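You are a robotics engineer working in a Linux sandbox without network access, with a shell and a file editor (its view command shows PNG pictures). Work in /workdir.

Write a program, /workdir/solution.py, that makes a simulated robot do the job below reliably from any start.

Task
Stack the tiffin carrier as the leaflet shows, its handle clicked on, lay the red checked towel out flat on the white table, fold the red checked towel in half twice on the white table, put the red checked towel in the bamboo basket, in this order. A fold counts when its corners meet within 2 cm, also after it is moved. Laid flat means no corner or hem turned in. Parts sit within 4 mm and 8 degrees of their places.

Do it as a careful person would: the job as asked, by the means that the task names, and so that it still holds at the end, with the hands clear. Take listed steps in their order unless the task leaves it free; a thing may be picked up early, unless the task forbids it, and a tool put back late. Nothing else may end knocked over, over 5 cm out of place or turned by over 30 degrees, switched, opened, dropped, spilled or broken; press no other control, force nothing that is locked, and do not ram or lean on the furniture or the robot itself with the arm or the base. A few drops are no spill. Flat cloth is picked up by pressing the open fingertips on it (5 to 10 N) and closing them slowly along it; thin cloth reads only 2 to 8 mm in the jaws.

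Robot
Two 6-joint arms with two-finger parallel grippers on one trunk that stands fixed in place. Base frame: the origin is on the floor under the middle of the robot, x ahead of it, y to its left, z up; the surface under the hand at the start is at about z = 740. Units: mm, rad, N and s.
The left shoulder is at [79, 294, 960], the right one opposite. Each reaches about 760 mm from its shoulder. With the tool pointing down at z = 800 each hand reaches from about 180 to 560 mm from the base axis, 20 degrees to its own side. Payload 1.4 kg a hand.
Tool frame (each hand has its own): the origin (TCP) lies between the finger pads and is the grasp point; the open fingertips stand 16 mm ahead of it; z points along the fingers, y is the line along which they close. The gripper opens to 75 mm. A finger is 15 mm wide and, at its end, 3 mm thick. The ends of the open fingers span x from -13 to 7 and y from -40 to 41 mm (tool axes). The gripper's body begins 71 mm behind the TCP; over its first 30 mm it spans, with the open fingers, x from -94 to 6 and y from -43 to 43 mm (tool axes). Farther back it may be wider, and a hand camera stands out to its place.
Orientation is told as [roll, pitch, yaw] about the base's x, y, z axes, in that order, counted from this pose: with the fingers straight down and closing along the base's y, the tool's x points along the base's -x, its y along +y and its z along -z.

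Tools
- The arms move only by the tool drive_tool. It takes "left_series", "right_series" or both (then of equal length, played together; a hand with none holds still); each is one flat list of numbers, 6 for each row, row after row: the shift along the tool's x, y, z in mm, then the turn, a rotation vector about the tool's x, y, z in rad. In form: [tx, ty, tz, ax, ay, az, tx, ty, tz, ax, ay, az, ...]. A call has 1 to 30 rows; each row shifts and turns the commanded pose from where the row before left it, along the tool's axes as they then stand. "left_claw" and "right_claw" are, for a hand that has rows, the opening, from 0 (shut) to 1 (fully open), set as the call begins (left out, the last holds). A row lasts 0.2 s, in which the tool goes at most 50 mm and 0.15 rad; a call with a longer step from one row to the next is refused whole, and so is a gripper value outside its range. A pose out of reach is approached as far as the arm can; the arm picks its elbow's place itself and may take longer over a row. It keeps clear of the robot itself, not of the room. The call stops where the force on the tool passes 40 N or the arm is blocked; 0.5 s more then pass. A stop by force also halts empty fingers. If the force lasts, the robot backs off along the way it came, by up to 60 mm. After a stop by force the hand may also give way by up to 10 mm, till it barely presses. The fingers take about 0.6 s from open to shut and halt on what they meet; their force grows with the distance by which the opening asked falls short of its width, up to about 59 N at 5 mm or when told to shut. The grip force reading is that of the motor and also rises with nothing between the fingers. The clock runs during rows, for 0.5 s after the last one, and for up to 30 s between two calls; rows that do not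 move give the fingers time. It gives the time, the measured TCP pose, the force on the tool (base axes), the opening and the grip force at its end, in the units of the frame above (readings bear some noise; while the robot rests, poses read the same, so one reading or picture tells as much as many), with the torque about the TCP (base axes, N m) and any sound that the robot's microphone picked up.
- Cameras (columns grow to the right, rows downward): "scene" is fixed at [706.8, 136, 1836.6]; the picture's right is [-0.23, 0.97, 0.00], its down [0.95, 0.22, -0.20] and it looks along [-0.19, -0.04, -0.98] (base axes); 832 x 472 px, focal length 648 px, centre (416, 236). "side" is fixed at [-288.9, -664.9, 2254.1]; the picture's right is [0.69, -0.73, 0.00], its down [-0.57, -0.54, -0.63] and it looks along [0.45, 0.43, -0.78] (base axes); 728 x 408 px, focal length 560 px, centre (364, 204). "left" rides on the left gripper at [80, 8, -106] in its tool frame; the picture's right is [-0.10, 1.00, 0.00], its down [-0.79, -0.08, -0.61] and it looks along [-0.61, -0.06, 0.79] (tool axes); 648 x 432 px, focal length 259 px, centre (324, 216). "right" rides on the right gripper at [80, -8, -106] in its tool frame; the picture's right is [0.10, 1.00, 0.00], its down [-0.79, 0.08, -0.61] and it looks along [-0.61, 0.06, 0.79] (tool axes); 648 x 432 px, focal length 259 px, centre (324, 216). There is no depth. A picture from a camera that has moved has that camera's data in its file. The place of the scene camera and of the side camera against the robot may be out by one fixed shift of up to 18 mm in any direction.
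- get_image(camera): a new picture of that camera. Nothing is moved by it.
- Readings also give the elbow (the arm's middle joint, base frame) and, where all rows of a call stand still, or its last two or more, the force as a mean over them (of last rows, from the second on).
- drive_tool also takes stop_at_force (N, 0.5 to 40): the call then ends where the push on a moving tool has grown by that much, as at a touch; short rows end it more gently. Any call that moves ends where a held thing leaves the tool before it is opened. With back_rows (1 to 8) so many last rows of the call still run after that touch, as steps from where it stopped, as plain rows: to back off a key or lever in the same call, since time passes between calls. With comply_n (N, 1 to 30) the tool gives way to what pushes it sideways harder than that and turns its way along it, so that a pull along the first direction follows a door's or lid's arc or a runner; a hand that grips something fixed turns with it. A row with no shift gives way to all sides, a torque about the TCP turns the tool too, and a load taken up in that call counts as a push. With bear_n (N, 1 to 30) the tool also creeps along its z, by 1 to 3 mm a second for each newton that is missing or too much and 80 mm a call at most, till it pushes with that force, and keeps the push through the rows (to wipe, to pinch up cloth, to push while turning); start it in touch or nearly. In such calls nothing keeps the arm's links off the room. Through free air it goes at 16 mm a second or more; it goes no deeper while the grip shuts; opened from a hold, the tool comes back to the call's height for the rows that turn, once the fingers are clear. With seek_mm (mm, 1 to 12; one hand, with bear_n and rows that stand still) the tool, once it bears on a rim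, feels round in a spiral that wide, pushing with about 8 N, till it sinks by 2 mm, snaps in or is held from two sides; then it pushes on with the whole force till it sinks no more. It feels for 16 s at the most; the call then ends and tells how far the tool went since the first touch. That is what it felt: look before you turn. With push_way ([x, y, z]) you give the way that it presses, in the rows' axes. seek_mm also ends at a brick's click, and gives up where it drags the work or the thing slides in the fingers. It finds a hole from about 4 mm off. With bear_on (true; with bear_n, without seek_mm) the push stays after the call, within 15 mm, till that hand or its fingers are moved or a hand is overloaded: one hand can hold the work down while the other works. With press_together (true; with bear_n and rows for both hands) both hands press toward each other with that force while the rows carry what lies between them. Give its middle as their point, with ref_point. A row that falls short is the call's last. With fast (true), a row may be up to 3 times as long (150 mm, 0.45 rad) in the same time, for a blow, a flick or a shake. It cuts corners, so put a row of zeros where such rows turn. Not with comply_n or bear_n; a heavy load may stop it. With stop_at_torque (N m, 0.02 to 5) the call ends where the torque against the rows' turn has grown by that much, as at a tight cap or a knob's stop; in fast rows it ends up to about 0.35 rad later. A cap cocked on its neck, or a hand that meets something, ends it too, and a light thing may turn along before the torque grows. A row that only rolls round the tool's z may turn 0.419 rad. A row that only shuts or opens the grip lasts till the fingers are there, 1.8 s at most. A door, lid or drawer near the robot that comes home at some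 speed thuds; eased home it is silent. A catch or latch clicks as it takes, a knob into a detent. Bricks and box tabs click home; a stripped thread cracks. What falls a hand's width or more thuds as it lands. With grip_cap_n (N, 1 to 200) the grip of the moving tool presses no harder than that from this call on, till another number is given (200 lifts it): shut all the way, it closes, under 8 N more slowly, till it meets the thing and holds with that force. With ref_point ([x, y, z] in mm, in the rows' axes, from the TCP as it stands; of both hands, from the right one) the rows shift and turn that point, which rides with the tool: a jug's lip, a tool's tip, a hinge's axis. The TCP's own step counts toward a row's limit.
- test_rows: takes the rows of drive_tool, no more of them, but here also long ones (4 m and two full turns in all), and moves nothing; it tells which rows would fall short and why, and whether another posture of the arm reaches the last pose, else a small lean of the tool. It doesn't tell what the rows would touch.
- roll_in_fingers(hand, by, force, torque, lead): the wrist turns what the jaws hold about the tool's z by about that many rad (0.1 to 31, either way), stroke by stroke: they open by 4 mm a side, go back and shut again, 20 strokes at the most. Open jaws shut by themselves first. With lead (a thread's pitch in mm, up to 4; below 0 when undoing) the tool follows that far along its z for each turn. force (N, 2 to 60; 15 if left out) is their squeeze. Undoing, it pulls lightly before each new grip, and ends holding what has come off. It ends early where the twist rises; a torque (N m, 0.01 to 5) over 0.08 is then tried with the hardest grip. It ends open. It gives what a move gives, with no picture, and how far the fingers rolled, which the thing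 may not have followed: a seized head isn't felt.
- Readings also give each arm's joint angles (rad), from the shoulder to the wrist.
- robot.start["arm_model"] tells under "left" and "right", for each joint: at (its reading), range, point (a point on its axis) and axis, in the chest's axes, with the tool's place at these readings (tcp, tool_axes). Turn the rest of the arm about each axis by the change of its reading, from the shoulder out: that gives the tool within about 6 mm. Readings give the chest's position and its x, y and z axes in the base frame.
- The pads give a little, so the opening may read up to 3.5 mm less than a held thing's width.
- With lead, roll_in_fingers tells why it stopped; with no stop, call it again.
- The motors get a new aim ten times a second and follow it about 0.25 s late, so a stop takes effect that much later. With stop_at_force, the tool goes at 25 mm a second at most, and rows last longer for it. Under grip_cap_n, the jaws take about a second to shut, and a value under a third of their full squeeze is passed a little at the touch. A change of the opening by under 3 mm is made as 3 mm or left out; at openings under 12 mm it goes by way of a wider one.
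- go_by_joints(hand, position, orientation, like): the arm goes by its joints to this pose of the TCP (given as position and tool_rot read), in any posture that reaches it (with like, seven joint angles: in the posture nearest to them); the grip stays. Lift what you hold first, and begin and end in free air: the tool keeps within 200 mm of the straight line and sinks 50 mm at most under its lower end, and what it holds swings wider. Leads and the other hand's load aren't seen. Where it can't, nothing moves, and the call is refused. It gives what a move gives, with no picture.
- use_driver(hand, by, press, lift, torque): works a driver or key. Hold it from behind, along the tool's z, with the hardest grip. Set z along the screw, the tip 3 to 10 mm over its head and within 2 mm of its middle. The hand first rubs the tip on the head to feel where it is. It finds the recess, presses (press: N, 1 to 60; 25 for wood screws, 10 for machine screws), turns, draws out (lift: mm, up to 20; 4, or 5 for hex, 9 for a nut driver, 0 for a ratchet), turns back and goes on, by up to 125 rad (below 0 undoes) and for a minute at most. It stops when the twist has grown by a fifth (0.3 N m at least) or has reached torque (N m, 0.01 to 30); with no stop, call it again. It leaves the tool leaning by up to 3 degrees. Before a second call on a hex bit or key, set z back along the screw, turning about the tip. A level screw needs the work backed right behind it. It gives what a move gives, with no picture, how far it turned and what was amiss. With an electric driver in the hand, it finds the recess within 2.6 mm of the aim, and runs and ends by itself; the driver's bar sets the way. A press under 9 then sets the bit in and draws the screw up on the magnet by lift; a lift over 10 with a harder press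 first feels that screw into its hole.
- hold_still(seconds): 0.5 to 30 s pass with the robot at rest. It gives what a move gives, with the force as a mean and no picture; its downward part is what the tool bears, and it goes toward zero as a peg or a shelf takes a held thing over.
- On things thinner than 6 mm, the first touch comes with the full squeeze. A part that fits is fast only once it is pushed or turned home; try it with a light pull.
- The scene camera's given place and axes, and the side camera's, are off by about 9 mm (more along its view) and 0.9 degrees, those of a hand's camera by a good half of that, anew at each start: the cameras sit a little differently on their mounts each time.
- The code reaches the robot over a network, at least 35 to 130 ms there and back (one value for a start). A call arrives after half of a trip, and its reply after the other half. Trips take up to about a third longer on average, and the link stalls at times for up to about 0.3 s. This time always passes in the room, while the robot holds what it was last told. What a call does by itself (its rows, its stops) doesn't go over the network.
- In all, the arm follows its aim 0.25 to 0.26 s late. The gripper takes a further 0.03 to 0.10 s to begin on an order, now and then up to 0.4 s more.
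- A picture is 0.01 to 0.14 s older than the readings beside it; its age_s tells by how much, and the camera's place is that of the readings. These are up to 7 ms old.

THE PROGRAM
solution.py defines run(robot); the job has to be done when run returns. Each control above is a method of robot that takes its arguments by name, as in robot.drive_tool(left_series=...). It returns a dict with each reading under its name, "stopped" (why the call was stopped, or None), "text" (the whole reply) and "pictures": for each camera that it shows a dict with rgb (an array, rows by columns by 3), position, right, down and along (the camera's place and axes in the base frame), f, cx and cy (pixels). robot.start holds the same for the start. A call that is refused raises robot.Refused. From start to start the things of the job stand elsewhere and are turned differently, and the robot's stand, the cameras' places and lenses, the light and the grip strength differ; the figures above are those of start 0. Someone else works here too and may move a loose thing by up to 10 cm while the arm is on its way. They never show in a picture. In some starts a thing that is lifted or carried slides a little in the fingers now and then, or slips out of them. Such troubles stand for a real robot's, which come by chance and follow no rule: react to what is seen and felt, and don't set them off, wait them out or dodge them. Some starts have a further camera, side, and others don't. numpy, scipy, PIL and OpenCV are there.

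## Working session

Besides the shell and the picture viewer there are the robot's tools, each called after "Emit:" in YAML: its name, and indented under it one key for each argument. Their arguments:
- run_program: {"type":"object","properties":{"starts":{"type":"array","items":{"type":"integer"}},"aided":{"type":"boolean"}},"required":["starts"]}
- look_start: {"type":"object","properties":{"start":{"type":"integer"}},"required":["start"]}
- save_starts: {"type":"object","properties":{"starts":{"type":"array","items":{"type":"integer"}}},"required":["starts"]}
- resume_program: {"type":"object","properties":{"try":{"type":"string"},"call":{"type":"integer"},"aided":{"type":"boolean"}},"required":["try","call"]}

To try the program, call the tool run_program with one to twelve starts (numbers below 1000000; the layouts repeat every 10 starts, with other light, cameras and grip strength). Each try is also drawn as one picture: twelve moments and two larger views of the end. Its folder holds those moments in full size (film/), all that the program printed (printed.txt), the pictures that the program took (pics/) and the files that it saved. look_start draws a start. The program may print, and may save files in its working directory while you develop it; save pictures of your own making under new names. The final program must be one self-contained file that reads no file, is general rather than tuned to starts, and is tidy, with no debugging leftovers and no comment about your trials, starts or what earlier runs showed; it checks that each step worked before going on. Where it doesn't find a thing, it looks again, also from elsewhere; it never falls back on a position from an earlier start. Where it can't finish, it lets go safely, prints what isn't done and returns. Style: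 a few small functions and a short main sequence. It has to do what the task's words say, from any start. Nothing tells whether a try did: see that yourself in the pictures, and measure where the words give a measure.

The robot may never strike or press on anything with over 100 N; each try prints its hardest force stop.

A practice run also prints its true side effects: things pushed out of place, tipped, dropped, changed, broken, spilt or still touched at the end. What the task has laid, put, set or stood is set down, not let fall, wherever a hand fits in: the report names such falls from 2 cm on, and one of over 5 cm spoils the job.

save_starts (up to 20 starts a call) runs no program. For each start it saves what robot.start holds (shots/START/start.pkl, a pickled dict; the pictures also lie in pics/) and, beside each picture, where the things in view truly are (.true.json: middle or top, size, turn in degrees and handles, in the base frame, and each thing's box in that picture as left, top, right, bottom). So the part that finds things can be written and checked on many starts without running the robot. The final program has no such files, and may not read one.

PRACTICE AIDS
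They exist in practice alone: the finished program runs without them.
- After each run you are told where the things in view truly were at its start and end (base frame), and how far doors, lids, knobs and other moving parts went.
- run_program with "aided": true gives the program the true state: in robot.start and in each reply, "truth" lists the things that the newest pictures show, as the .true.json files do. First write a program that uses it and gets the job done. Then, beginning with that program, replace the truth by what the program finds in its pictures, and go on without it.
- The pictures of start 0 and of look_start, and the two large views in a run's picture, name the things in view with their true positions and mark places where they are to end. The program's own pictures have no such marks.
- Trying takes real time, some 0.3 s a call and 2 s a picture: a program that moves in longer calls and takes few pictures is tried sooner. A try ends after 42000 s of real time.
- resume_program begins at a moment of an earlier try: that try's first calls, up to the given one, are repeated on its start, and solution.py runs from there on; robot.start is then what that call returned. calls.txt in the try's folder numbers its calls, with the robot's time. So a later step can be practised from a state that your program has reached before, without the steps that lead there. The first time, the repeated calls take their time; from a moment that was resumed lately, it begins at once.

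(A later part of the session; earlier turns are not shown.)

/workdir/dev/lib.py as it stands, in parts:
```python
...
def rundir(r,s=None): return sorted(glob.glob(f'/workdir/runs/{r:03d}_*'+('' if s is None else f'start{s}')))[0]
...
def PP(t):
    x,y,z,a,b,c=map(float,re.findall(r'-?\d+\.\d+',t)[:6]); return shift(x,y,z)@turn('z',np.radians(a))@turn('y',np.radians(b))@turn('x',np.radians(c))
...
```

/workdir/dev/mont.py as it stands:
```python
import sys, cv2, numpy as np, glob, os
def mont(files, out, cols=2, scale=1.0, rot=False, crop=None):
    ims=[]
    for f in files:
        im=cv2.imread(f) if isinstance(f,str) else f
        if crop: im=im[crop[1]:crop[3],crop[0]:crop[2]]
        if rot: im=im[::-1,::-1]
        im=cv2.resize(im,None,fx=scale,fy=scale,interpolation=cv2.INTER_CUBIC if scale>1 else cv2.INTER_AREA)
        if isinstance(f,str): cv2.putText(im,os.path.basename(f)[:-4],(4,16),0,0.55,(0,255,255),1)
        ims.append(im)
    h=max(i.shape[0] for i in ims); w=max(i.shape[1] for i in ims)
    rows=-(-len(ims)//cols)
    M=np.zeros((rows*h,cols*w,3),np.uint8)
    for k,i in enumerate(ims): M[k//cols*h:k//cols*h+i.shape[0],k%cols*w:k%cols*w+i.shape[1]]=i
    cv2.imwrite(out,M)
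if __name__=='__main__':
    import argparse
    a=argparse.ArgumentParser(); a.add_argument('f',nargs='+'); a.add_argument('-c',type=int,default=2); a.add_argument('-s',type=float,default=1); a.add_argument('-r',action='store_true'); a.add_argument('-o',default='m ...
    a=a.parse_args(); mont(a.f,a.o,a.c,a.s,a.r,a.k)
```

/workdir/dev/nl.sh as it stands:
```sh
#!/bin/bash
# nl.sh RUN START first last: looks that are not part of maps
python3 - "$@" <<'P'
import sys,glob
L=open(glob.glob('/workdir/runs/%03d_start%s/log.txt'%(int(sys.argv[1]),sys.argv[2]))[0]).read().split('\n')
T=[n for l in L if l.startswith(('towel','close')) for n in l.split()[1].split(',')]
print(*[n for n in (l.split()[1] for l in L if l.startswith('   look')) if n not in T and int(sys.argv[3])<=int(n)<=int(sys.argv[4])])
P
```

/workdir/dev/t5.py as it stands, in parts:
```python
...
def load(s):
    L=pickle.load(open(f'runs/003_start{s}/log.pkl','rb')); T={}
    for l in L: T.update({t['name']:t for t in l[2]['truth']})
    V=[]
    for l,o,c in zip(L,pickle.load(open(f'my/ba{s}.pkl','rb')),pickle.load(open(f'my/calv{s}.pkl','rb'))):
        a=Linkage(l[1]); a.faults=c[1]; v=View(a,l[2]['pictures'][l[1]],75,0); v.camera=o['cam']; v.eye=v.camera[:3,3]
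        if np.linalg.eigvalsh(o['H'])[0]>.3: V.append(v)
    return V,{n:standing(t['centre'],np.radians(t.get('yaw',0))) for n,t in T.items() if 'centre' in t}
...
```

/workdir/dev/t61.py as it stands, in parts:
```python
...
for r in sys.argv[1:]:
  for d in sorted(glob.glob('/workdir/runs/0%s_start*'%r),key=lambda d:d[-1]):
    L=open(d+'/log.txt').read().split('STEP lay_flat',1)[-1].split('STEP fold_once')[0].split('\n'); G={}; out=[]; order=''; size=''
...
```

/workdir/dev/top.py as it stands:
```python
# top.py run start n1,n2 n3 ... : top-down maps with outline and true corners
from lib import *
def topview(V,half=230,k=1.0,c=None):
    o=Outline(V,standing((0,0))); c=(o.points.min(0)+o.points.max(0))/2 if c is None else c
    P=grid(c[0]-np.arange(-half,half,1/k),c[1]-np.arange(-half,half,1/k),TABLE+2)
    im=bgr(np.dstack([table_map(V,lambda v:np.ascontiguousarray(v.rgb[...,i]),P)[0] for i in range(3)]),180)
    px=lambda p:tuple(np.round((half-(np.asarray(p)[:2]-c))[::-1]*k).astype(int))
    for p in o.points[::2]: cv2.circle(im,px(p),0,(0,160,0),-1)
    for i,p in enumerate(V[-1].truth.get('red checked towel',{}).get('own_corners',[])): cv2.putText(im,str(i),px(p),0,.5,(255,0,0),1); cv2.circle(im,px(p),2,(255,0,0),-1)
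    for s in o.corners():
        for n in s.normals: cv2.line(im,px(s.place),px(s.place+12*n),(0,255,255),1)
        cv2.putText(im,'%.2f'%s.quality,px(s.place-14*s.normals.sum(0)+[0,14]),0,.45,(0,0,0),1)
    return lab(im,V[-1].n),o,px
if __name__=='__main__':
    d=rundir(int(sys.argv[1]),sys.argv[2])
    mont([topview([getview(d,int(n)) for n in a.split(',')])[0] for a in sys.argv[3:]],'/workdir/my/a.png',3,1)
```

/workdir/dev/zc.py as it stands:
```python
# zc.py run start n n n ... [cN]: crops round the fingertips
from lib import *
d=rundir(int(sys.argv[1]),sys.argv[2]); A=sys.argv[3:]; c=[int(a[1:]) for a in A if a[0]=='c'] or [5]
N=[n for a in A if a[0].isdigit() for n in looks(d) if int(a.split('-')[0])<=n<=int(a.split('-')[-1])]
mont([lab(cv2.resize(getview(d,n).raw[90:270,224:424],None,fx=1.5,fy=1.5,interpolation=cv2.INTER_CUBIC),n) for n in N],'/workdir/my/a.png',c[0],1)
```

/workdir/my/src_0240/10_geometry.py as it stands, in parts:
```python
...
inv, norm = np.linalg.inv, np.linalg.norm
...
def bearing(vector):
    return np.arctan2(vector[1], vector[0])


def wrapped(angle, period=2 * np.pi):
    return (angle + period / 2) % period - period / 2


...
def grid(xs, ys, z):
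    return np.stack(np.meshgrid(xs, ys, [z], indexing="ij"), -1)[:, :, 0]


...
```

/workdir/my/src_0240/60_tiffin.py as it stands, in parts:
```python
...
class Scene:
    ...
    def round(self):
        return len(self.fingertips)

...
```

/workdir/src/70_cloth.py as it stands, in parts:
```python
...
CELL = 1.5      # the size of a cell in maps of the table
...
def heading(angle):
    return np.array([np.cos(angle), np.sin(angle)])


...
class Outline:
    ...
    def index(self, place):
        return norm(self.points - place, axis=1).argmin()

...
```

```bash
cd /workdir; for s in 75 79 80 81 87; do echo $s $(sed -n '/STEP fold_again/,/STEP put_in/p' runs/064_start$s/log.txt | grep -E '^(walk|gather)' | awk '{print $1, $(NF-1), "#"$NF}'); done; for d in runs/042_start*; do echo $d $(sed -n '/STEP fold_again/,/STEP put_in/p' $d/log.txt | grep -E '^(walk|gather)' | awk '{print $1, $(NF-1), "#"$NF}'); done; cat dev/zz.py; cat dev/f2.py
```

```text
75 gather 2.90 #625 walk 2.70 #630 walk 2.90 #635 walk 1.90 #640
79 walk 2.50 #570 gather 4.40 #575 walk 3.40 #581 walk 3.60 #586 walk 3.40 #591
80 gather 2.50 #567 walk 3.40 #572 walk 3.40 #577 walk 3.40 #583
81 gather 7.60 #559 walk 3.40 #564 walk 3.10 #570 walk 3.10 #575
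87 gather 2.70 #619 walk 3.20 #625 walk 3.50 #631 walk 3.50 #636
runs/042_start61 gather 3.10 #745 walk 3.20 #751 walk 3.40 #757
runs/042_start62 gather 4.00 #714 walk 3.20 #720
runs/042_start63 walk 2.90 #842 gather 2.30 #847 walk 3.40 #854 walk 3.40 #860
runs/042_start64 gather 3.40 #663 walk 9.60 #669
runs/042_start65 gather 5.40 #564 walk 3.50 #571 walk 3.50 #577
runs/042_start66 walk 2.30 #658 gather 4.70 #663 walk 3.90 #670
runs/042_start67 walk 2.20 #516 gather 2.70 #521 walk 3.50 #527 walk 3.50 #533
runs/042_start68 gather 3.10 #785 walk 3.40 #794
runs/042_start69 gather 3.00 #586 walk 3.00 #592 walk 3.50 #598
runs/042_start70 gather 4.80 #544 walk 3.50 #550
runs/042_start71 gather 4.80 #877 walk 3.40 #884 walk 3.80 #890
runs/042_start76
# zz.py run STEP count start... : crops of the first `count` non-map looks after STEP, one row per start
import sys,subprocess,cv2,numpy as np,re
run,step,cnt=sys.argv[1:4]; rows=[]
for s in sys.argv[4:]:
    n=0;first=0
    for l in open('/workdir/runs/%03d_start%s/log.txt'%(int(run),s)):
        if l.startswith('   . '): n=int(l.split()[1])
        if l.startswith('STEP '+step): first=n
    ns=subprocess.run(['./nl.sh',run,s,str(first+(3 if step.startswith('put') else 0)),'9999'],capture_output=True,text=True).stdout.split()[:int(cnt)]
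    subprocess.run(['python3','zc.py',run,s,*ns,'c'+cnt]); im=cv2.imread('/workdir/my/a.png'); cv2.putText(im,s,(5,50),0,.8,(255,255,0),2); rows.append(im)
im=np.vstack(rows); f=min(1,1500/im.shape[1]); cv2.imwrite('/workdir/my/a.png',cv2.resize(im,None,fx=f,fy=f,interpolation=cv2.INTER_AREA))
# f2.py run start...: fold statistics from truth
from lib import *
for s in sys.argv[2:]:
    d=rundir(int(sys.argv[1]),s); L=open(d+'/log.txt').read().split('\n'); out=[]; on=False; C=None
    for l in L:
        if 'TRUE red' in l: C=np.array(eval(l[l.index('(')+1:l.index(']]')+2])); top=l.split(',')[-1][:-1]
        if l.startswith('STEP fold_once') or l.startswith('resumed'): on=True
        if l.startswith('STEP lay_flat'): on=False
        if not on: continue
        if l.startswith('VARIANT'): out.append(l[8:])
        if l.startswith('gather'): out.append('g'+l.split()[-2][:-1])
        if l.startswith('walk'): out.append('w'+l.split()[1][:-1])
        if l.startswith('FOLD'):
            D=cdist(C[:,:2],C[:,:2]); w=l.split()
            out.append('[%s %s s%s top%s]'%(np.sort(np.sort(D,1)[:,1])[[0,3]].astype(int) if D.max()>250 else int(D.max()),w[2],w[4][:-1],top))
        if l.startswith('STATE'): out.append('@'+l[6:])
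        if l.startswith('TROUBLE'): out.append(l[8:50])
    print(s,*out)
```

```bash
cd /workdir; for s in 79 80 81 87; do echo $s; sed -n '/STEP put_in/,$p' runs/064_start$s/log.txt | grep -B8 -m1 '^took' | grep '^   \.' | tail -3 | cut -c1-120;  sed -n '/STEP fold_again/,$p' runs/064_start$s/log.txt | grep -E '^FOLD|^basket' | cut -c1-120; done; cd dev; python3 f2.py 64 75 79 80 81 87; python3 dry.py
```

```text
79
   . 616 l t807 n3 <500.2 21.6 748.3 | y81.4 p-0.1 r0.1> F [-0.8,-0.1,0.0] op 44.30
   . 618 l t812 n1 <500.0 21.6 748.2 | y81.3 p-0.1 r0.1> F [-0.3,-0.5,-0.5] op 20.40
   . 620 l t818 n1 <500.5 20.4 748.9 | y81.4 p0.3 r0.1> F [-0.6,-0.2,0.4] op 4.20
FOLD [430.7,33.2] [170.8,162.4] [166.0,167.5] 18.32 (0.02 0.83 0.00 0.09)
basket 0.74 <468.0 460.0 740.0 | y2.0 p0.0 r0.0>
basket 0.62 <470.0 462.0 740.0 | y2.0 p0.0 r0.0>
FOLD [471.4,467.6] [170.1,162.7] [170.8,162.4] 14.53 (0.27 0.83 0.00 0.22)
80
   . 608 l t828 n3 <492.2 30.3 748.8 | y81.9 p0.1 r0.1> F [-0.6,0.4,0.3] op 43.90
   . 610 l t829 n1 <492.1 30.3 746.1 | y82.0 p0.0 r0.3> F [0.2,-0.6,-0.2] op 19.90
   . 612 l t831 n1 <492.9 29.9 746.5 | y82.0 p0.2 r0.1> F [0.8,-0.1,0.3] op 3.40
FOLD [423.3,35.2] [166.9,165.6] [170.1,168.1] 4.60 (0.82 0.74 0.13 0.04)
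basket 0.66 <530.0 490.0 740.0 | y-2.6 p0.0 r0.0>
basket 0.48 <518.0 490.0 740.0 | y-3.7 p0.0 r0.0>
FOLD [513.9,483.9] [163.8,163.4] [166.9,165.6] 3.29 (0.05 0.20 0.24 0.08)
81
   . 600 l t801 n3 <496.8 33.6 747.7 | y82.7 p0.1 r0.2> F [-3.6,2.4,1.2] op 44.10
   . 602 l t802 n1 <495.9 34.1 745.9 | y82.7 p-0.1 r0.5> F [-3.6,2.2,0.5] op 20.10
   . 604 l t808 n1 <496.4 33.9 745.8 | y82.7 p-0.1 r0.3> F [0.7,-0.2,0.8] op 3.30
FOLD [424.0,38.9] [178.1,169.4] [170.8,167.5] 19.84 (0.51 0.13 0.00 0.12)
basket 0.74 <492.0 538.0 740.0 | y-6.0 p0.0 r0.0>
basket 0.13 <538.0 630.0 740.0 | y-45.0 p0.0 r0.0>
FOLD [491.6,529.2] [168.8,165.2] [178.1,169.4] 12.58 (0.68 0.05 0.00 0.34)
87
   . 661 l t937 n3 <488.8 25.8 749.8 | y81.4 p0.0 r-0.2> F [-3.6,0.9,1.3] op 44.00
   . 663 l t938 n1 <488.3 25.7 748.2 | y81.4 p0.1 r0.1> F [-0.6,-0.1,0.5] op 20.00
   . 665 l t939 n1 <489.8 24.9 748.6 | y81.3 p0.3 r-0.4> F [-0.2,-0.1,2.1] op 3.00
FOLD [418.0,35.0] [172.3,169.0] [173.3,167.3] 6.65 (0.81 0.65 0.25 0.11)
basket 0.76 <452.0 522.0 740.0 | y-1.5 p0.0 r0.0>
basket 0.14 <480.0 602.0 740.0 | y-45.0 p0.0 r0.0>
FOLD [445.3,518.9] [167.8,165.5] [172.3,169.0] 3.13 (0.83 0.83 0.31 0.18)
75 g2.3 g2.9 [[1 6] [171.0,334.7] s5.9 top751] @617 g2.9 w2.7 w2.9 w1.9 [35 [181.0,165.4] s14.3 top771] @652 [56 [189.2,168.1] s13.7 top773] @683
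79 g2.3 g2.1 [[5 6] [166.0,335.0] s5.0 top749] @563 w2.5 g4.4 w3.4 w3.6 w3.4 [14 [170.8,162.4] s18.3 top757] @605 [8 [170.1,162.7] s14.5 top760] @636
80 g2.3 g2.3 [[4 5] [170.1,336.2] s8.7 top757] @554 g2.5 w3.4 w3.4 w3.4 [10 [166.9,165.6] s4.6 top765] @597 [68 [163.8,163.4] s3.2 top780] @627
81 g2.2 g2.2 [[ 3 12] [170.8,334.9] s4.4 top758] @548 g7.6 w3.4 w3.1 w3.1 [20 [178.1,169.4] s19.8 top757] @589 [50 [168.8,165.2] s12.5 top777] @620
87 g2.2 g2.2 [[2 3] [173.3,334.6] s5.4 top755] @611 g2.7 w3.2 w3.5 w3.5 [23 [172.3,169.0] s6.6 top758] @650 [13 [167.8,165.5] s3.1 top760] @681
20 330.0 [387. 261.] 177 253 374 418 455
21 330.0 [420. 300.] 176 251 372 416 452
22 330.0 [428. 251.] 177 253 375 418 453
13 330.0 [406. 300.] 176 251 372 416 452
24 280.0 [370. 300.] 176 250 370 414 449
25 330.0 [439. 398.] 176 250 370 414 450
16 230.0 [326. 352.] 176 251 368 412 446
27 330.0 [398. 264.] 177 253 374 417 452
28 330.0 [420. 350.] 176 251 371 415 451
29 330.0 [420. 250.] 177 253 374 417 452
```

```bash
cd /workdir/dev; cat > f7.py <<'E'
# f7.py run start...: corner offsets (ahead,left,z) relative to the lowest corner at each packet check
from lib import *
for s in sys.argv[2:]:
    d=rundir(int(sys.argv[1]),s); out=[]; step=''
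    for l in open(d+'/log.txt'):
        if 'TRUE red' in l: C=np.array(eval(l[l.index('(')+1:l.index(']]')+2]))
        if l.startswith('STEP'): step=l.split()[1]
        if l.startswith('FOLD'):
            if step=='fold_once':
                D=cdist(C,C)+1e3*np.eye(4); prs={tuple(sorted((i,D[i].argmin()),key=lambda k:C[k,2]+k*.01)) for i in range(4)}
                out.append('\n  F1 '+' '.join('%d,%d'%tuple((C[b]-C[a])[:2]) for a,b in sorted(prs,key=lambda p:-C[p[0],1])))
            else:
                if step=='fold_again': o=C[:,2].argsort(kind='stable')
                out.append('| %s D%d '%('F2' if step=='fold_again' else 'B',cdist(C,C).max())+' '.join('%d,%d,%d'%tuple(C[k]-C[o[0]]) for k in o[1:]))
            out.append(l.split()[2])
        if l.startswith('TROUBLE') and step!='lay_flat': out.append('!'+l[8:36])
    print(s,*out)
E
python3 f7.py 64 75 79 80 81 87; python3 f7.py 42 61 62 63 64 65 66 67 68 69 70 71 | cut -d'|' -f1,2 | paste - -
```

```text
75 
  F1 -6,2 -1,1 [171.0,334.7] | F2 D43 32,-14,17 29,-12,24 29,-20,25 [181.0,165.4] | B D56 28,-2,-1 35,2,10 47,-31,1 [189.2,168.1]
79 
  F1 -1,5 0,6 [166.0,335.0] | F2 D14 -13,4,0 -13,7,2 -9,4,3 [170.8,162.4] | B D9 -8,0,1 -8,3,3 -6,1,4 [170.1,162.7]
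80 
  F1 -1,-5 -2,-4 [170.1,336.2] | F2 D11 -10,2,0 -9,-1,6 -5,7,7 [166.9,165.6] | B D69 -9,6,6 -8,1,11 59,4,18 [163.8,163.4]
81 
  F1 -12,-4 -3,-1 [170.8,334.9] | F2 D23 -14,11,0 -17,1,0 2,-1,13 [178.1,169.4] | B D51 -1,-30,0 0,-34,1 24,-44,13 [168.8,165.2]
87 !stopped in row 5 (left hand) 
  F1 -3,-2 -1,-2 [173.3,334.6] | F2 D23 -16,5,0 -19,14,2 -13,12,9 [172.3,169.0] | B D17 -8,4,1 -9,6,3 -7,11,11 [167.8,165.5]
61 	  F1 -4,-1 -2,3 [170.3,338.4] | F2 D11 -10,3,2 -10,3,4 -3,-3,6 [175.8,167.8] 
62 	  F1 -3,-3 0,1 [170.0,332.7] | F2 D18 -9,1,1 -8,-2,4 -1,-5,16 [175.4,168.7] 
63 	  F1 -7,-2 -2,2 [167.6,341.6] | F2 D16 -7,-2,1 -11,0,9 -10,-1,13 [174.0,164.8] !the folded towel is out of r
64 	  F1 10,-12 -5,-1 [168.6,334.2] | F2 D158 6,124,27 44,7,103 33,-10,108 [205.9,129.8] !the towel's corners do not m
65 !the fingers did not close on 	  F1 -6,2 -3,1 [165.0,332.8] | F2 D24 -20,13,0 -10,10,2 -20,13,7 [169.1,164.4] 
66 	  F1 -5,0 -1,1 [169.9,337.7] !a hand has not got to its pl
67 	  F1 3,-2 5,-2 [170.0,332.7] | F2 D18 -13,7,1 -16,1,3 -8,0,17 [175.4,166.4] 
68 !the fingers did not close on !stopped in row 5 (left hand) 	  F1 -4,0 -2,2 [170.8,335.7] | F2 D15 -7,2,1 -9,-1,3 -8,1,13 [170.8,166.5] 
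69 !the green bean tier is not w 	  F1 0,-16 -2,-4 [173.2,334.7] | F2 D44 44,0,0 35,1,1 15,6,15 [192.8,168.5] 
70 	  F1 -14,-4 -2,-2 [168.5,332.6] | F2 D49 -40,12,0 -43,24,2 -39,13,7 [183.2,165.5] 
71 !stopped in row 4 (left hand) 	  F1 -5,3 4,7 [168.0,335.0] | F2 D12 -4,-1,2 -12,1,2 -11,-1,3 [175.1,167.1] 
```

```bash
cd /workdir/dev; cat t62.py; cat lib.py | head -60; python3 - <<'E'
import pickle,glob
S=pickle.load(open(sorted(glob.glob('/workdir/runs/064_start79/state*.pkl'))[-1],'rb'))
print(S['truth']['red checked towel']); print(S['truth']['bamboo basket'])
E
```

```text
# dataset of packet looks
from top import *
import os
D=[]
for d in sorted(glob.glob('/workdir/runs/0[3-9]*_start*')):
    if int(d[14:17])<39 or not os.path.exists(d+'/log.txt'): continue
    step=''
    for l in open(d+'/log.txt'):
        if l.startswith('STEP'): step=l.split()[1]
        if l.startswith('towel'): N=[int(n) for n in l.split()[1].split(',')]
        if l.startswith('FOLD') and step in('fold_again','put_in_basket'):
            try: V=[getview(d,n) for n in N]
            except Exception: continue
            C=np.array(V[-1].truth['red checked towel']['own_corners']); h=8 if step=='fold_again' else 12
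            o=Outline(V,standing((0,0)),h); b=o.box()
            P=np.dstack([b.middle+grid(np.arange(100,-100,-1.25),np.arange(100,-100,-1.25),0)[...,:2]@b.axes,np.full((160,160),TABLE+h)])
            im=bgr(np.dstack([table_map(V,lambda v:np.ascontiguousarray(v.rgb[...,i]),P)[0] for i in range(3)]),180)
            D.append(dict(name=d[15:17]+':'+d[-2:]+step[0],D=cdist(C[:,:2],C[:,:2]).max(),D3=cdist(C,C).max(),im=im,red=o.red,origin=o.origin,points=o.points,box=tuple(b[:4])))
pickle.dump(D,open('/workdir/my/packets.pkl','wb'))
D.sort(key=lambda x:x['D'])
def L(x): im=x['im'].copy(); cv2.putText(im,'%s D%d'%(x['name'],x['D']),(2,11),0,.42,(255,0,0),1); return im
mont([L(x) for x in D if x['D']<90],'/workdir/my/a.png',10,1); print(len(D))
import glob,pickle,sys,time,json,os
os.environ['OPENBLAS_NUM_THREADS']='1'
for _f in sorted(glob.glob('/workdir/src/*.py')): exec(compile(open(_f).read(),_f,'exec'))
from mont import mont
np.set_printoptions(precision=2,suppress=True,linewidth=170)
def bgr(x,g=150): return np.clip(x[...,::-1]*g,0,255).astype(np.uint8).copy()
def note(*a): pass
class FakeRig:
    def __init__(s):
        s.readings=pickle.load(open('/workdir/shots/0/start.pkl','rb')); s.left,s.right=s.arms=Arm(s,'left'),Arm(s,'right')
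def rundir(r,s=None): return sorted(glob.glob(f'/workdir/runs/{r:03d}_*'+('' if s is None else f'start{s}')))[0]
def getview(d,n,faults=None):
    h,P,op,play,fl,truth=pickle.load(open(f'{d}/v/{n:03d}.pkl','rb')); P['rgb']=cv2.imdecode(P['rgb'],1)
    a=getattr(FakeRig(),h); a.mount=truth.pop('mount',a.mount); a.faults=fl if faults is None else faults[h]; v=View(a,P,op,play); v.truth=truth; v.n=n; v.raw=P['rgb'][...,::-1].copy(); return v
def looks(d): return sorted(int(os.path.basename(f)[:-4]) for f in glob.glob(d+'/v/*.pkl'))
def lab(im,t): cv2.putText(im,str(t),(4,18),0,.6,(0,255,255),2); return im
def dots(im,v,X,col=(0,255,255),k=1):
    for p in v.pixels(X).reshape(-1,2): cv2.circle(im,tuple(np.clip(np.round((p+.5)*k-.5),-99,9999).astype(int)),1,col,-1)
import re
def PP(t):
    x,y,z,a,b,c=map(float,re.findall(r'-?\d+\.\d+',t)[:6]); return shift(x,y,z)@turn('z',np.radians(a))@turn('y',np.radians(b))@turn('x',np.radians(c))
def rigid(A,B):
    a,b=A.mean(0),B.mean(0); H=(A-a).T@(B-b); th=np.arctan2(H[0,1]-H[1,0],H[0,0]+H[1,1]); return shift(b,0)@turn('z',th)@shift(-a,0)
def surveyed(r,s):
    """calibrated survey views, gauge (mine->truth), truth"""
    d=rundir(r,s); f=f'/workdir/my/cal_{r}_{s}.pkl'; N=looks(d)[:11]
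    if not os.path.exists(f):
        V=[getview(d,n) for n in N]; rig=FakeRig()
        for v in V: v.arm=getattr(rig,v.arm.name)
        tips=[(W[0],fingertip_pixels(W)) for W in (V[:5],V[5:])]
        for _ in range(2):
            S=[(v,find_tiers(v)) for v in V]; calibrate(rig.arms,S,tips)
        C=np.array([np.median([rim_centre(v,t[k],TABLE+RIM_HEIGHT) for v,t in S if k in t],0)[:2] for k in TIERS])
        pickle.dump(({a.name:a.faults for a in rig.arms},rigid(C,np.array([V[-1].truth[k]['centre'][:2] for k in TIERS]))),open(f,'wb'))
    F,G=pickle.load(open(f,'rb')); V=[getview(d,n,F) for n in N]
    return V,G,V[-1].truth
SETS=[(7,0),(8,1),(8,2),(8,3),(7,4),(8,5),(8,6),(8,7),(8,8),(8,9)]
def gauge_of(d):
    L=open(d+'/log.txt').read().split('\n'); lk=None
    for l in L:
        if l.startswith('   look'): lk=int(l.split()[1])
        if l.startswith('survey'): break
    sv=[PP(t) for t in re.findall('<.*?>',l)][:4]; v=getview(d,lk)
    return rigid(np.array([p[:2,3] for p in sv]),np.array([v.truth[k]['centre'][:2] for k in ('tiffin frame',)+TIERS]))
def held_views(r,s):
    d=rundir(r,s); G=gauge_of(d); out=[]; k=-1; name=''; prev=None
    for l in open(d+'/log.txt'):
        if l.startswith('nominal'): k+=1; name=TIERS[k]; prev=PP(l)@DOWN
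        if l.startswith('take'): name=l[5:].split(' left')[0].split(' right')[0]; prev=PP(l)@DOWN
        if l.startswith('   look'): n=int(l.split()[1])
        if l.startswith('held'):
            g=PP(l)@DOWN; v=getview(d,n); v.arm.held=Tier('a',0) if 'tier' in name else Lid('l',0); v.arm.hold=g
            v.torques=v.arm.weight_torques(v.angles+v.arm.faults[:6]); v.place(v.arm.faults); out.append((name,v,prev,g,G)); prev=g
    return out
def scene_of(r,s,name='state*.pkl'):
    S=pickle.load(open(sorted(glob.glob(rundir(r,s)+'/'+name))[-1],'rb')); scene=Scene(FakeRig())
    for arm,f,m in zip(scene.rig.arms,S['faults'],S['mounts']): arm.faults,arm.mount=f,m
    scene.frame,scene.edge=S['frame'],S['edge']; scene.mounted,scene.loose=scene.loose,[]
    for part in scene.mounted: part.pose=raised(scene.frame,part.seat)
    return scene
{'name': 'red checked towel', 'centre': [462.0, 465.0, 748.0], 'corners': [[548.0, 387.0, 753.0], [544.0, 554.0, 756.0], [379.0, 549.0, 746.0], [383.0, 382.0, 746.0]], 'top_z': 760.0, 'own_corners': [[385.0, 383.0, 749.0], [391.0, 382.0, 745.0], [383.0, 382.0, 746.0], [383.0, 385.0, 748.0]], 'lies_open': 0.26}
{'name': 'bamboo basket', 'centre': [465.0, 463.0, 757.0], 'size': [225.0, 225.0, 35.0], 'yaw': -88.0, 'tilt': 0, 'foot_top_z': [740.0, 775.0]}
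```

```bash
cd /workdir/dev; cat > t63.py <<'E'
from lib import *
from scipy.ndimage import uniform_filter
D=pickle.load(open('/workdir/my/packets.pkl','rb')); D=[x for x in D if x['D']<90]; D.sort(key=lambda x:x['D3'])
def weave(x,period=41.9):
    mid,axes,sizes,stray=x['box']
    local=grid(np.arange(16-sizes[0]/2,sizes[0]/2-14,2),np.arange(8-sizes[1]/2,sizes[1]/2-8,2),0)[...,:2]
    red=np.sqrt(map_coordinates(x['red'],np.moveaxis((mid+local@axes-x['origin'])/CELL,-1,0),order=1)+.1); red-=red.mean()
    fit=0; info=[]
    for base in (0,np.pi/2):
        ks=np.array([2*np.pi/p*heading(base+a) for a in np.arange(-.15,.151,.01) for p in period*np.arange(.95,1.051,.0125)])
        waves=np.exp(1j*local@ks.T); amp=(red[...,None]*waves.conj()).mean((0,1)); i=abs(amp).argmax()
        fit=fit+np.tanh(4*(waves[...,i]*amp[i]/abs(amp[i])).real); info.append((wrapped(bearing(ks[i])-base),2*np.pi/norm(ks[i]),np.angle(amp[i])))
    m=lambda a:uniform_filter(a,21)[10:-10,10:-10]
    cov=lambda a,b:m(a*b)-m(a)*m(b)
    c=cov(red,fit)/np.sqrt(cov(red,red)*cov(fit,fit))
    return c.min(),np.corrcoef(red.ravel(),fit.ravel())[0,1],info
ims=[]
for x in D:
    lo,al,info=weave(x); im=x['im'].copy(); s=x['box'][2]
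    im=np.vstack([np.full((28,160,3),255,np.uint8),im])
    cv2.putText(im,'%s D%d/%d'%(x['name'],x['D'],x['D3']),(2,11),0,.42,(255,0,0),1)
    cv2.putText(im,'%d,%d c%d a%d,%d'%(*s,lo*100,info[0][0]*100,info[1][0]*100),(2,24),0,.42,(0,0,0),1); ims.append(im)
    print(x['name'],'D%d/%d'%(x['D'],x['D3']),'%d,%d s%d c%d,%d a%d,%d'%(*s,x['box'][3],lo*100,al*100,info[0][0]*100,info[1][0]*100))
mont(ims,'/workdir/my/a.png',10,1)
E
python3 t63.py | paste - - -
```

```text
64:79p D8/9 170,162 s14 c81,84 a0,2	64:80f D10/11 166,165 s4 c66,81 a4,0	42:61f D10/11 175,167 s3 c76,82 a3,1
41:72f D11/11 173,167 s3 c76,82 a2,2	52:65f D10/11 167,162 s18 c81,84 a2,1	63:65p D8/12 169,164 s15 c80,84 a0,1
42:71f D12/12 175,167 s4 c76,82 a3,0	44:65f D10/12 169,167 s21 c78,83 a3,0	41:74f D12/13 169,169 s18 c80,84 a4,2
63:65f D12/14 168,162 s18 c81,83 a2,2	55:65f D13/14 166,163 s18 c80,83 a0,1	54:65f D13/14 169,168 s21 c80,84 a3,2
64:79f D14/14 170,162 s18 c80,84 a2,1	57:65f D14/15 169,162 s17 c80,84 a3,2	42:68f D9/15 170,166 s3 c77,82 a0,0
62:65f D15/15 168,163 s19 c80,83 a2,0	41:59f D15/16 174,167 s3 c76,82 a2,1	42:63f D11/16 173,164 s9 c40,77 a-2,-1
41:51f D16/16 169,162 s19 c80,84 a2,1	45:69f D14/16 171,165 s7 c82,85 a3,2	64:87p D13/17 167,165 s3 c79,83 a-2,-1
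39:40f D17/17 172,166 s5 c81,84 a3,0	49:65f D15/17 168,162 s18 c79,83 a1,0	42:62f D10/18 175,168 s4 c75,82 a4,2
51:65f D17/18 170,162 s16 c80,84 a2,2	50:65f D16/18 166,165 s19 c79,83 a0,0	59:65f D17/18 168,164 s18 c81,84 a2,2
53:65f D17/18 168,165 s18 c80,83 a1,1	47:65f D17/18 169,166 s19 c79,83 a1,0	42:67f D16/18 175,166 s5 c81,84 a3,2
46:65f D18/19 172,162 s17 c81,84 a2,2	49:65p D18/19 165,170 s4 c76,82 a-2,0	48:69f D15/19 170,166 s5 c81,84 a1,1
42:67p D19/19 169,164 s8 c54,79 a0,-5	47:65p D18/20 169,168 s12 c76,81 a1,0	57:65p D20/20 172,163 s16 c74,81 a5,4
60:65f D21/21 167,163 s18 c79,83 a0,0	61:65f D19/21 168,163 s18 c79,83 a1,1	43:69f D15/22 169,166 s6 c81,84 a2,1
58:65f D21/23 169,165 s19 c81,84 a0,0	64:87f D23/23 172,169 s6 c81,84 a2,0	56:69f D23/23 171,168 s8 c81,84 a1,0
64:81f D20/23 178,169 s19 c79,83 a7,3	42:65f D23/24 169,164 s18 c80,84 a1,0	39:42f D24/24 159,168 s14 c77,83 a3,1
42:68p D26/26 166,167 s9 c77,83 a4,2	41:60f D28/28 177,167 s8 c79,83 a5,2	62:65p D27/28 175,168 s5 c77,81 a3,5
42:62p D27/29 169,169 s5 c80,83 a2,1	42:71p D29/30 159,172 s9 c74,81 a0,-4	58:65p D29/30 181,171 s9 c77,82 a0,3
51:65p D32/32 167,181 s9 c71,81 a7,8	42:69p D33/33 168,177 s6 c26,69 a1,-4	42:65p D30/34 166,172 s6 c75,81 a7,2
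41:59p D41/41 167,138 s13 c-16,44 a-14,6	64:75f D35/43 183,165 s14 c77,82 a-2,1	48:69p D43/43 161,175 s6 c71,80 a5,4
42:69f D44/44 192,168 s5 c77,83 a5,1	56:69p D44/44 172,165 s4 c75,81 a1,-2	56:69p D44/44 173,162 s3 c77,82 a1,-4
46:65p D47/47 171,167 s20 c68,78 a15,8	42:70f D49/49 183,165 s23 c72,83 a-4,0	64:81p D50/51 168,165 s12 c68,81 a10,10
44:65p D53/53 170,187 s17 c67,78 a15,15	64:75p D56/56 189,168 s13 c64,77 a13,15	55:65p D55/56 176,171 s16 c73,81 a8,8
41:52f D57/57 179,172 s23 c-1,66 a-4,-6	50:65p D50/58 165,174 s27 c-2,40 a15,-9	55:65p D59/61 178,171 s15 c75,80 a8,7
64:80p D68/69 163,163 s3 c62,76 a1,-4	45:69p D79/79 162,175 s30 c-32,46 a15,7	60:65p D83/86 179,158 s14 c-58,40 a15,-4
```

View /workdir/my/a.png

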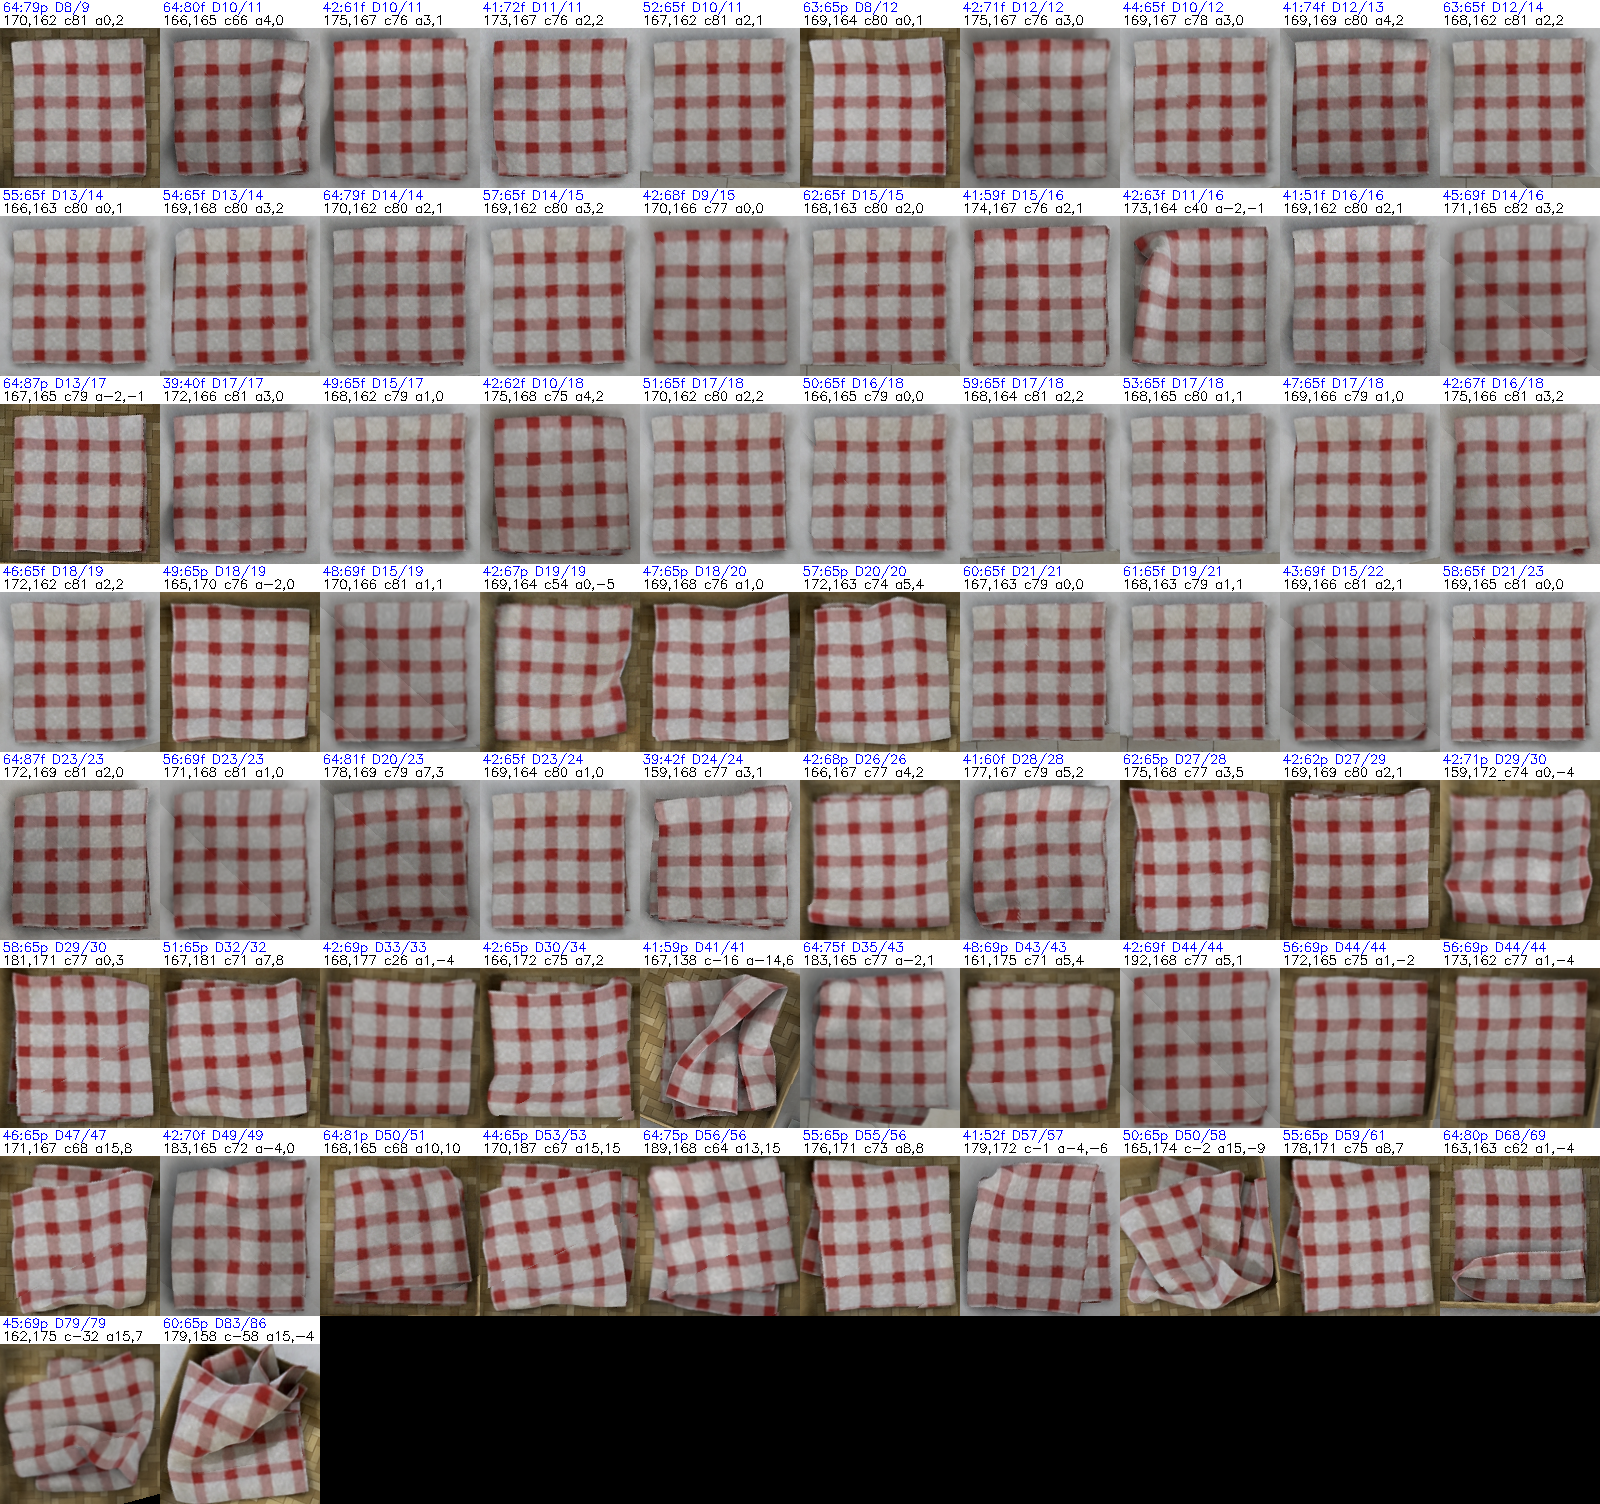

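```bash
cd /workdir/dev; sed -i 's/D3=cdist(C,C).max(),/D3=cdist(C,C).max(),C=C,eye=V[0].eye,/' t62.py; python3 t62.py; cat > t64.py <<'E'
exec(open('t63.py').read().split('ims=[]')[0])
for x in D:
    lo,al,info=weave(x); mid,axes,s,_=x['box']
    if lo<.6 or (x['name'][-1]=='p' and x['name'][:2] not in('62','63','64')): continue
    e=[wrapped(ph+2*np.pi/p*s[k]/2-np.pi/2,np.pi)*p/2/np.pi for k,(a,p,ph) in enumerate(info)]
    C=x['C'][:,:2]@axes.T
    print(x['name'],'D%d'%x['D'],'sx%d sy%d'%tuple(np.ptp(C,axis=0)),'%d,%d'%tuple(s),'e%.0f,%.0f'%tuple(e),'a%d,%d'%(round(info[0][0]*100),round(info[1][0]*100)),'p%.1f,%.1f'%(info[0][1],info[1][1]))
E
python3 t64.py | paste - -
```

```text
79
64:79p D8 sx7 sy3 170,162 e5,1 a0,2 p41.4,40.3	64:80f D10 sx9 sy7 166,165 e3,-3 a4,0 p41.4,40.3
42:61f D10 sx10 sy5 175,167 e1,-3 a3,1 p41.9,41.4	41:72f D11 sx11 sy6 173,167 e1,-4 a2,2 p41.4,41.4
52:65f D10 sx9 sy2 167,162 e3,1 a2,1 p41.4,40.3	63:65p D8 sx8 sy3 169,164 e5,1 a0,1 p41.4,40.9
42:71f D12 sx12 sy2 175,167 e2,-4 a3,0 p41.9,41.4	44:65f D10 sx9 sy4 169,167 e5,3 a3,0 p41.4,40.9
41:74f D12 sx9 sy11 169,169 e5,7 a4,2 p41.4,40.9	63:65f D12 sx11 sy4 168,162 e4,1 a2,2 p41.4,40.3
55:65f D13 sx12 sy6 166,163 e5,2 a0,1 p40.9,40.3	54:65f D13 sx13 sy9 169,168 e5,5 a3,2 p41.4,40.9
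64:79f D14 sx13 sy6 170,162 e5,-1 a2,1 p41.4,40.9	57:65f D14 sx13 sy2 169,162 e6,0 a3,2 p41.4,40.3
42:68f D9 sx8 sy3 170,166 e2,-3 a0,0 p40.9,40.9	62:65f D15 sx15 sy8 168,163 e5,0 a2,0 p41.4,40.9
41:59f D15 sx15 sy6 174,167 e2,-5 a2,1 p41.9,41.4	41:51f D16 sx14 sy7 169,162 e5,1 a2,1 p41.4,40.3
45:69f D14 sx14 sy5 171,165 e5,-6 a3,2 p41.4,41.4	64:87p D13 sx9 sy10 167,165 e4,-7 a-2,-2 p41.4,40.9
39:40f D17 sx14 sy9 172,166 e7,-4 a3,0 p41.4,41.4	49:65f D15 sx14 sy8 168,162 e5,0 a1,0 p41.4,40.3
42:62f D10 sx9 sy5 175,168 e1,-1 a4,2 p41.4,41.4	51:65f D17 sx16 sy4 170,162 e6,-0 a2,2 p41.4,40.3
50:65f D16 sx15 sy4 166,165 e5,1 a0,0 p40.9,40.9	59:65f D17 sx16 sy5 168,164 e5,0 a2,2 p41.4,40.3
53:65f D17 sx16 sy4 168,165 e5,-1 a1,1 p41.4,40.9	47:65f D17 sx17 sy6 169,166 e6,5 a1,0 p40.9,40.3
42:67f D16 sx16 sy6 175,166 e9,-3 a3,2 p41.4,40.9	46:65f D18 sx17 sy8 172,162 e7,1 a2,2 p41.9,40.3
48:69f D15 sx15 sy9 170,166 e6,-4 a1,1 p41.4,40.9	60:65f D21 sx19 sy11 167,163 e6,1 a0,0 p40.9,40.3
61:65f D19 sx18 sy7 168,163 e6,-0 a1,1 p40.9,40.3	43:69f D15 sx11 sy13 169,166 e4,-4 a2,1 p41.4,40.9
58:65f D21 sx19 sy9 169,165 e6,-0 a0,-1 p41.4,40.9	64:87f D23 sx19 sy13 172,169 e7,-4 a2,0 p40.9,41.4
56:69f D23 sx20 sy14 171,168 e6,-6 a1,0 p41.4,41.4	64:81f D20 sx19 sy11 178,169 e3,5 a7,3 p40.9,40.3
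42:65f D23 sx21 sy10 169,164 e6,1 a1,0 p40.9,40.3	39:42f D24 sx16 sy20 159,168 e8,2 a3,1 p40.3,40.9
41:60f D28 sx25 sy11 177,167 e6,-5 a5,2 p40.3,40.9	62:65p D27 sx19 sy19 175,168 e1,9 a3,5 p42.4,40.9
64:75f D35 sx30 sy22 183,165 e-6,-1 a-2,1 p41.4,40.3	42:69f D44 sx43 sy6 192,168 e3,-5 a5,1 p41.9,41.9
42:70f D49 sx45 sy18 183,165 e-7,2 a-4,0 p42.4,40.3	64:81p D50 sx28 sy41 168,165 e8,5 a10,10 p41.9,39.8
64:75p D56 sx48 sy32 189,168 e-4,3 a13,15 p40.3,40.9	64:80p D68 sx68 sy5 163,163 e6,-7 a1,-4 p39.8,40.9
```

```bash
cd /workdir/dev; cat > t65.py <<'E'
from lib import *
for d in sorted(glob.glob('/workdir/runs/0%s_start*'%sys.argv[1])):
    L=open(d+'/log.txt').read().split('STEP lay_flat',1)[-1].split('\n'); M={'l':[],'r':[]}; out={'l':[],'r':[]}
    for l in L:
        if l.startswith('   . '): M[l.split()[2]].append(l)
        if l.startswith('gather'):
            h=l.split()[1][0]; m=[x for x in M[h][-6:] if ' n4 ' in x][-2]; P=PP(m[m.index('<'):]); r=norm(P[:2,3]-[60,300 if h=='l' else -300])
            out[h].append((int(r),round(P[2,3]-740,1)))
    print(d[-2:],*[h+' '+' '.join('%d:%.1f'%x for x in sorted(out[h])[:6]) for h in 'lr'],sep=' | ')
E
python3 t65.py 64
```

```text
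73 | l 414:0.8 459:2.2 532:0.3 534:0.7 552:1.1 553:0.7 | r 383:0.2 393:0.4 409:0.1 426:3.7 440:4.1 452:3.7
75 | l 393:1.1 407:1.3 458:0.8 464:1.2 | r 339:-3.4 361:-3.0 367:-3.5 434:-4.9 446:-3.2 486:-2.0
78 | l  | r 
79 | l 430:-0.1 512:-0.2 513:0.0 638:-0.4 | r 370:1.9 375:1.7 389:1.7 453:2.0 460:1.9 491:1.7
80 | l 441:0.2 495:0.0 511:-0.3 587:1.6 | r 363:0.3 372:0.0 409:-0.1 445:0.0 491:0.4 525:0.2
81 | l 401:1.0 421:1.6 489:0.7 501:1.4 | r 368:0.6 374:0.8 422:1.4 439:1.7 454:0.6 514:0.8
82 | l 506:0.0 | r 368:-0.9 370:-0.9 373:-0.9 373:-0.9 436:-0.8 535:0.9
83 | l 365:1.6 445:2.0 447:2.1 505:2.6 526:2.4 595:2.2 | r 345:-0.8 392:-1.2 399:-0.7 444:1.6 452:5.8 460:4.4
84 | l 438:0.2 468:-0.2 470:-0.4 | r 295:-1.5 314:-1.0 318:-1.2 331:-0.9 377:-1.1 464:-0.9
85 | l 384:-0.7 392:-0.9 393:-1.0 454:-0.1 475:0.0 529:0.0 | r 299:-0.1 337:-1.4 356:-2.9 359:-1.9 362:-3.2 371:-3.3
86 | l 445:-1.2 445:-0.9 461:-2.1 463:-1.6 499:-2.5 519:-1.6 | r 268:2.8 318:2.5 320:2.3 323:2.7 331:3.9 345:1.3
87 | l 429:0.4 506:1.0 513:1.3 536:0.5 606:0.2 | r 330:0.6 428:0.3 442:0.5 479:0.6 490:0.4 502:1.5
```

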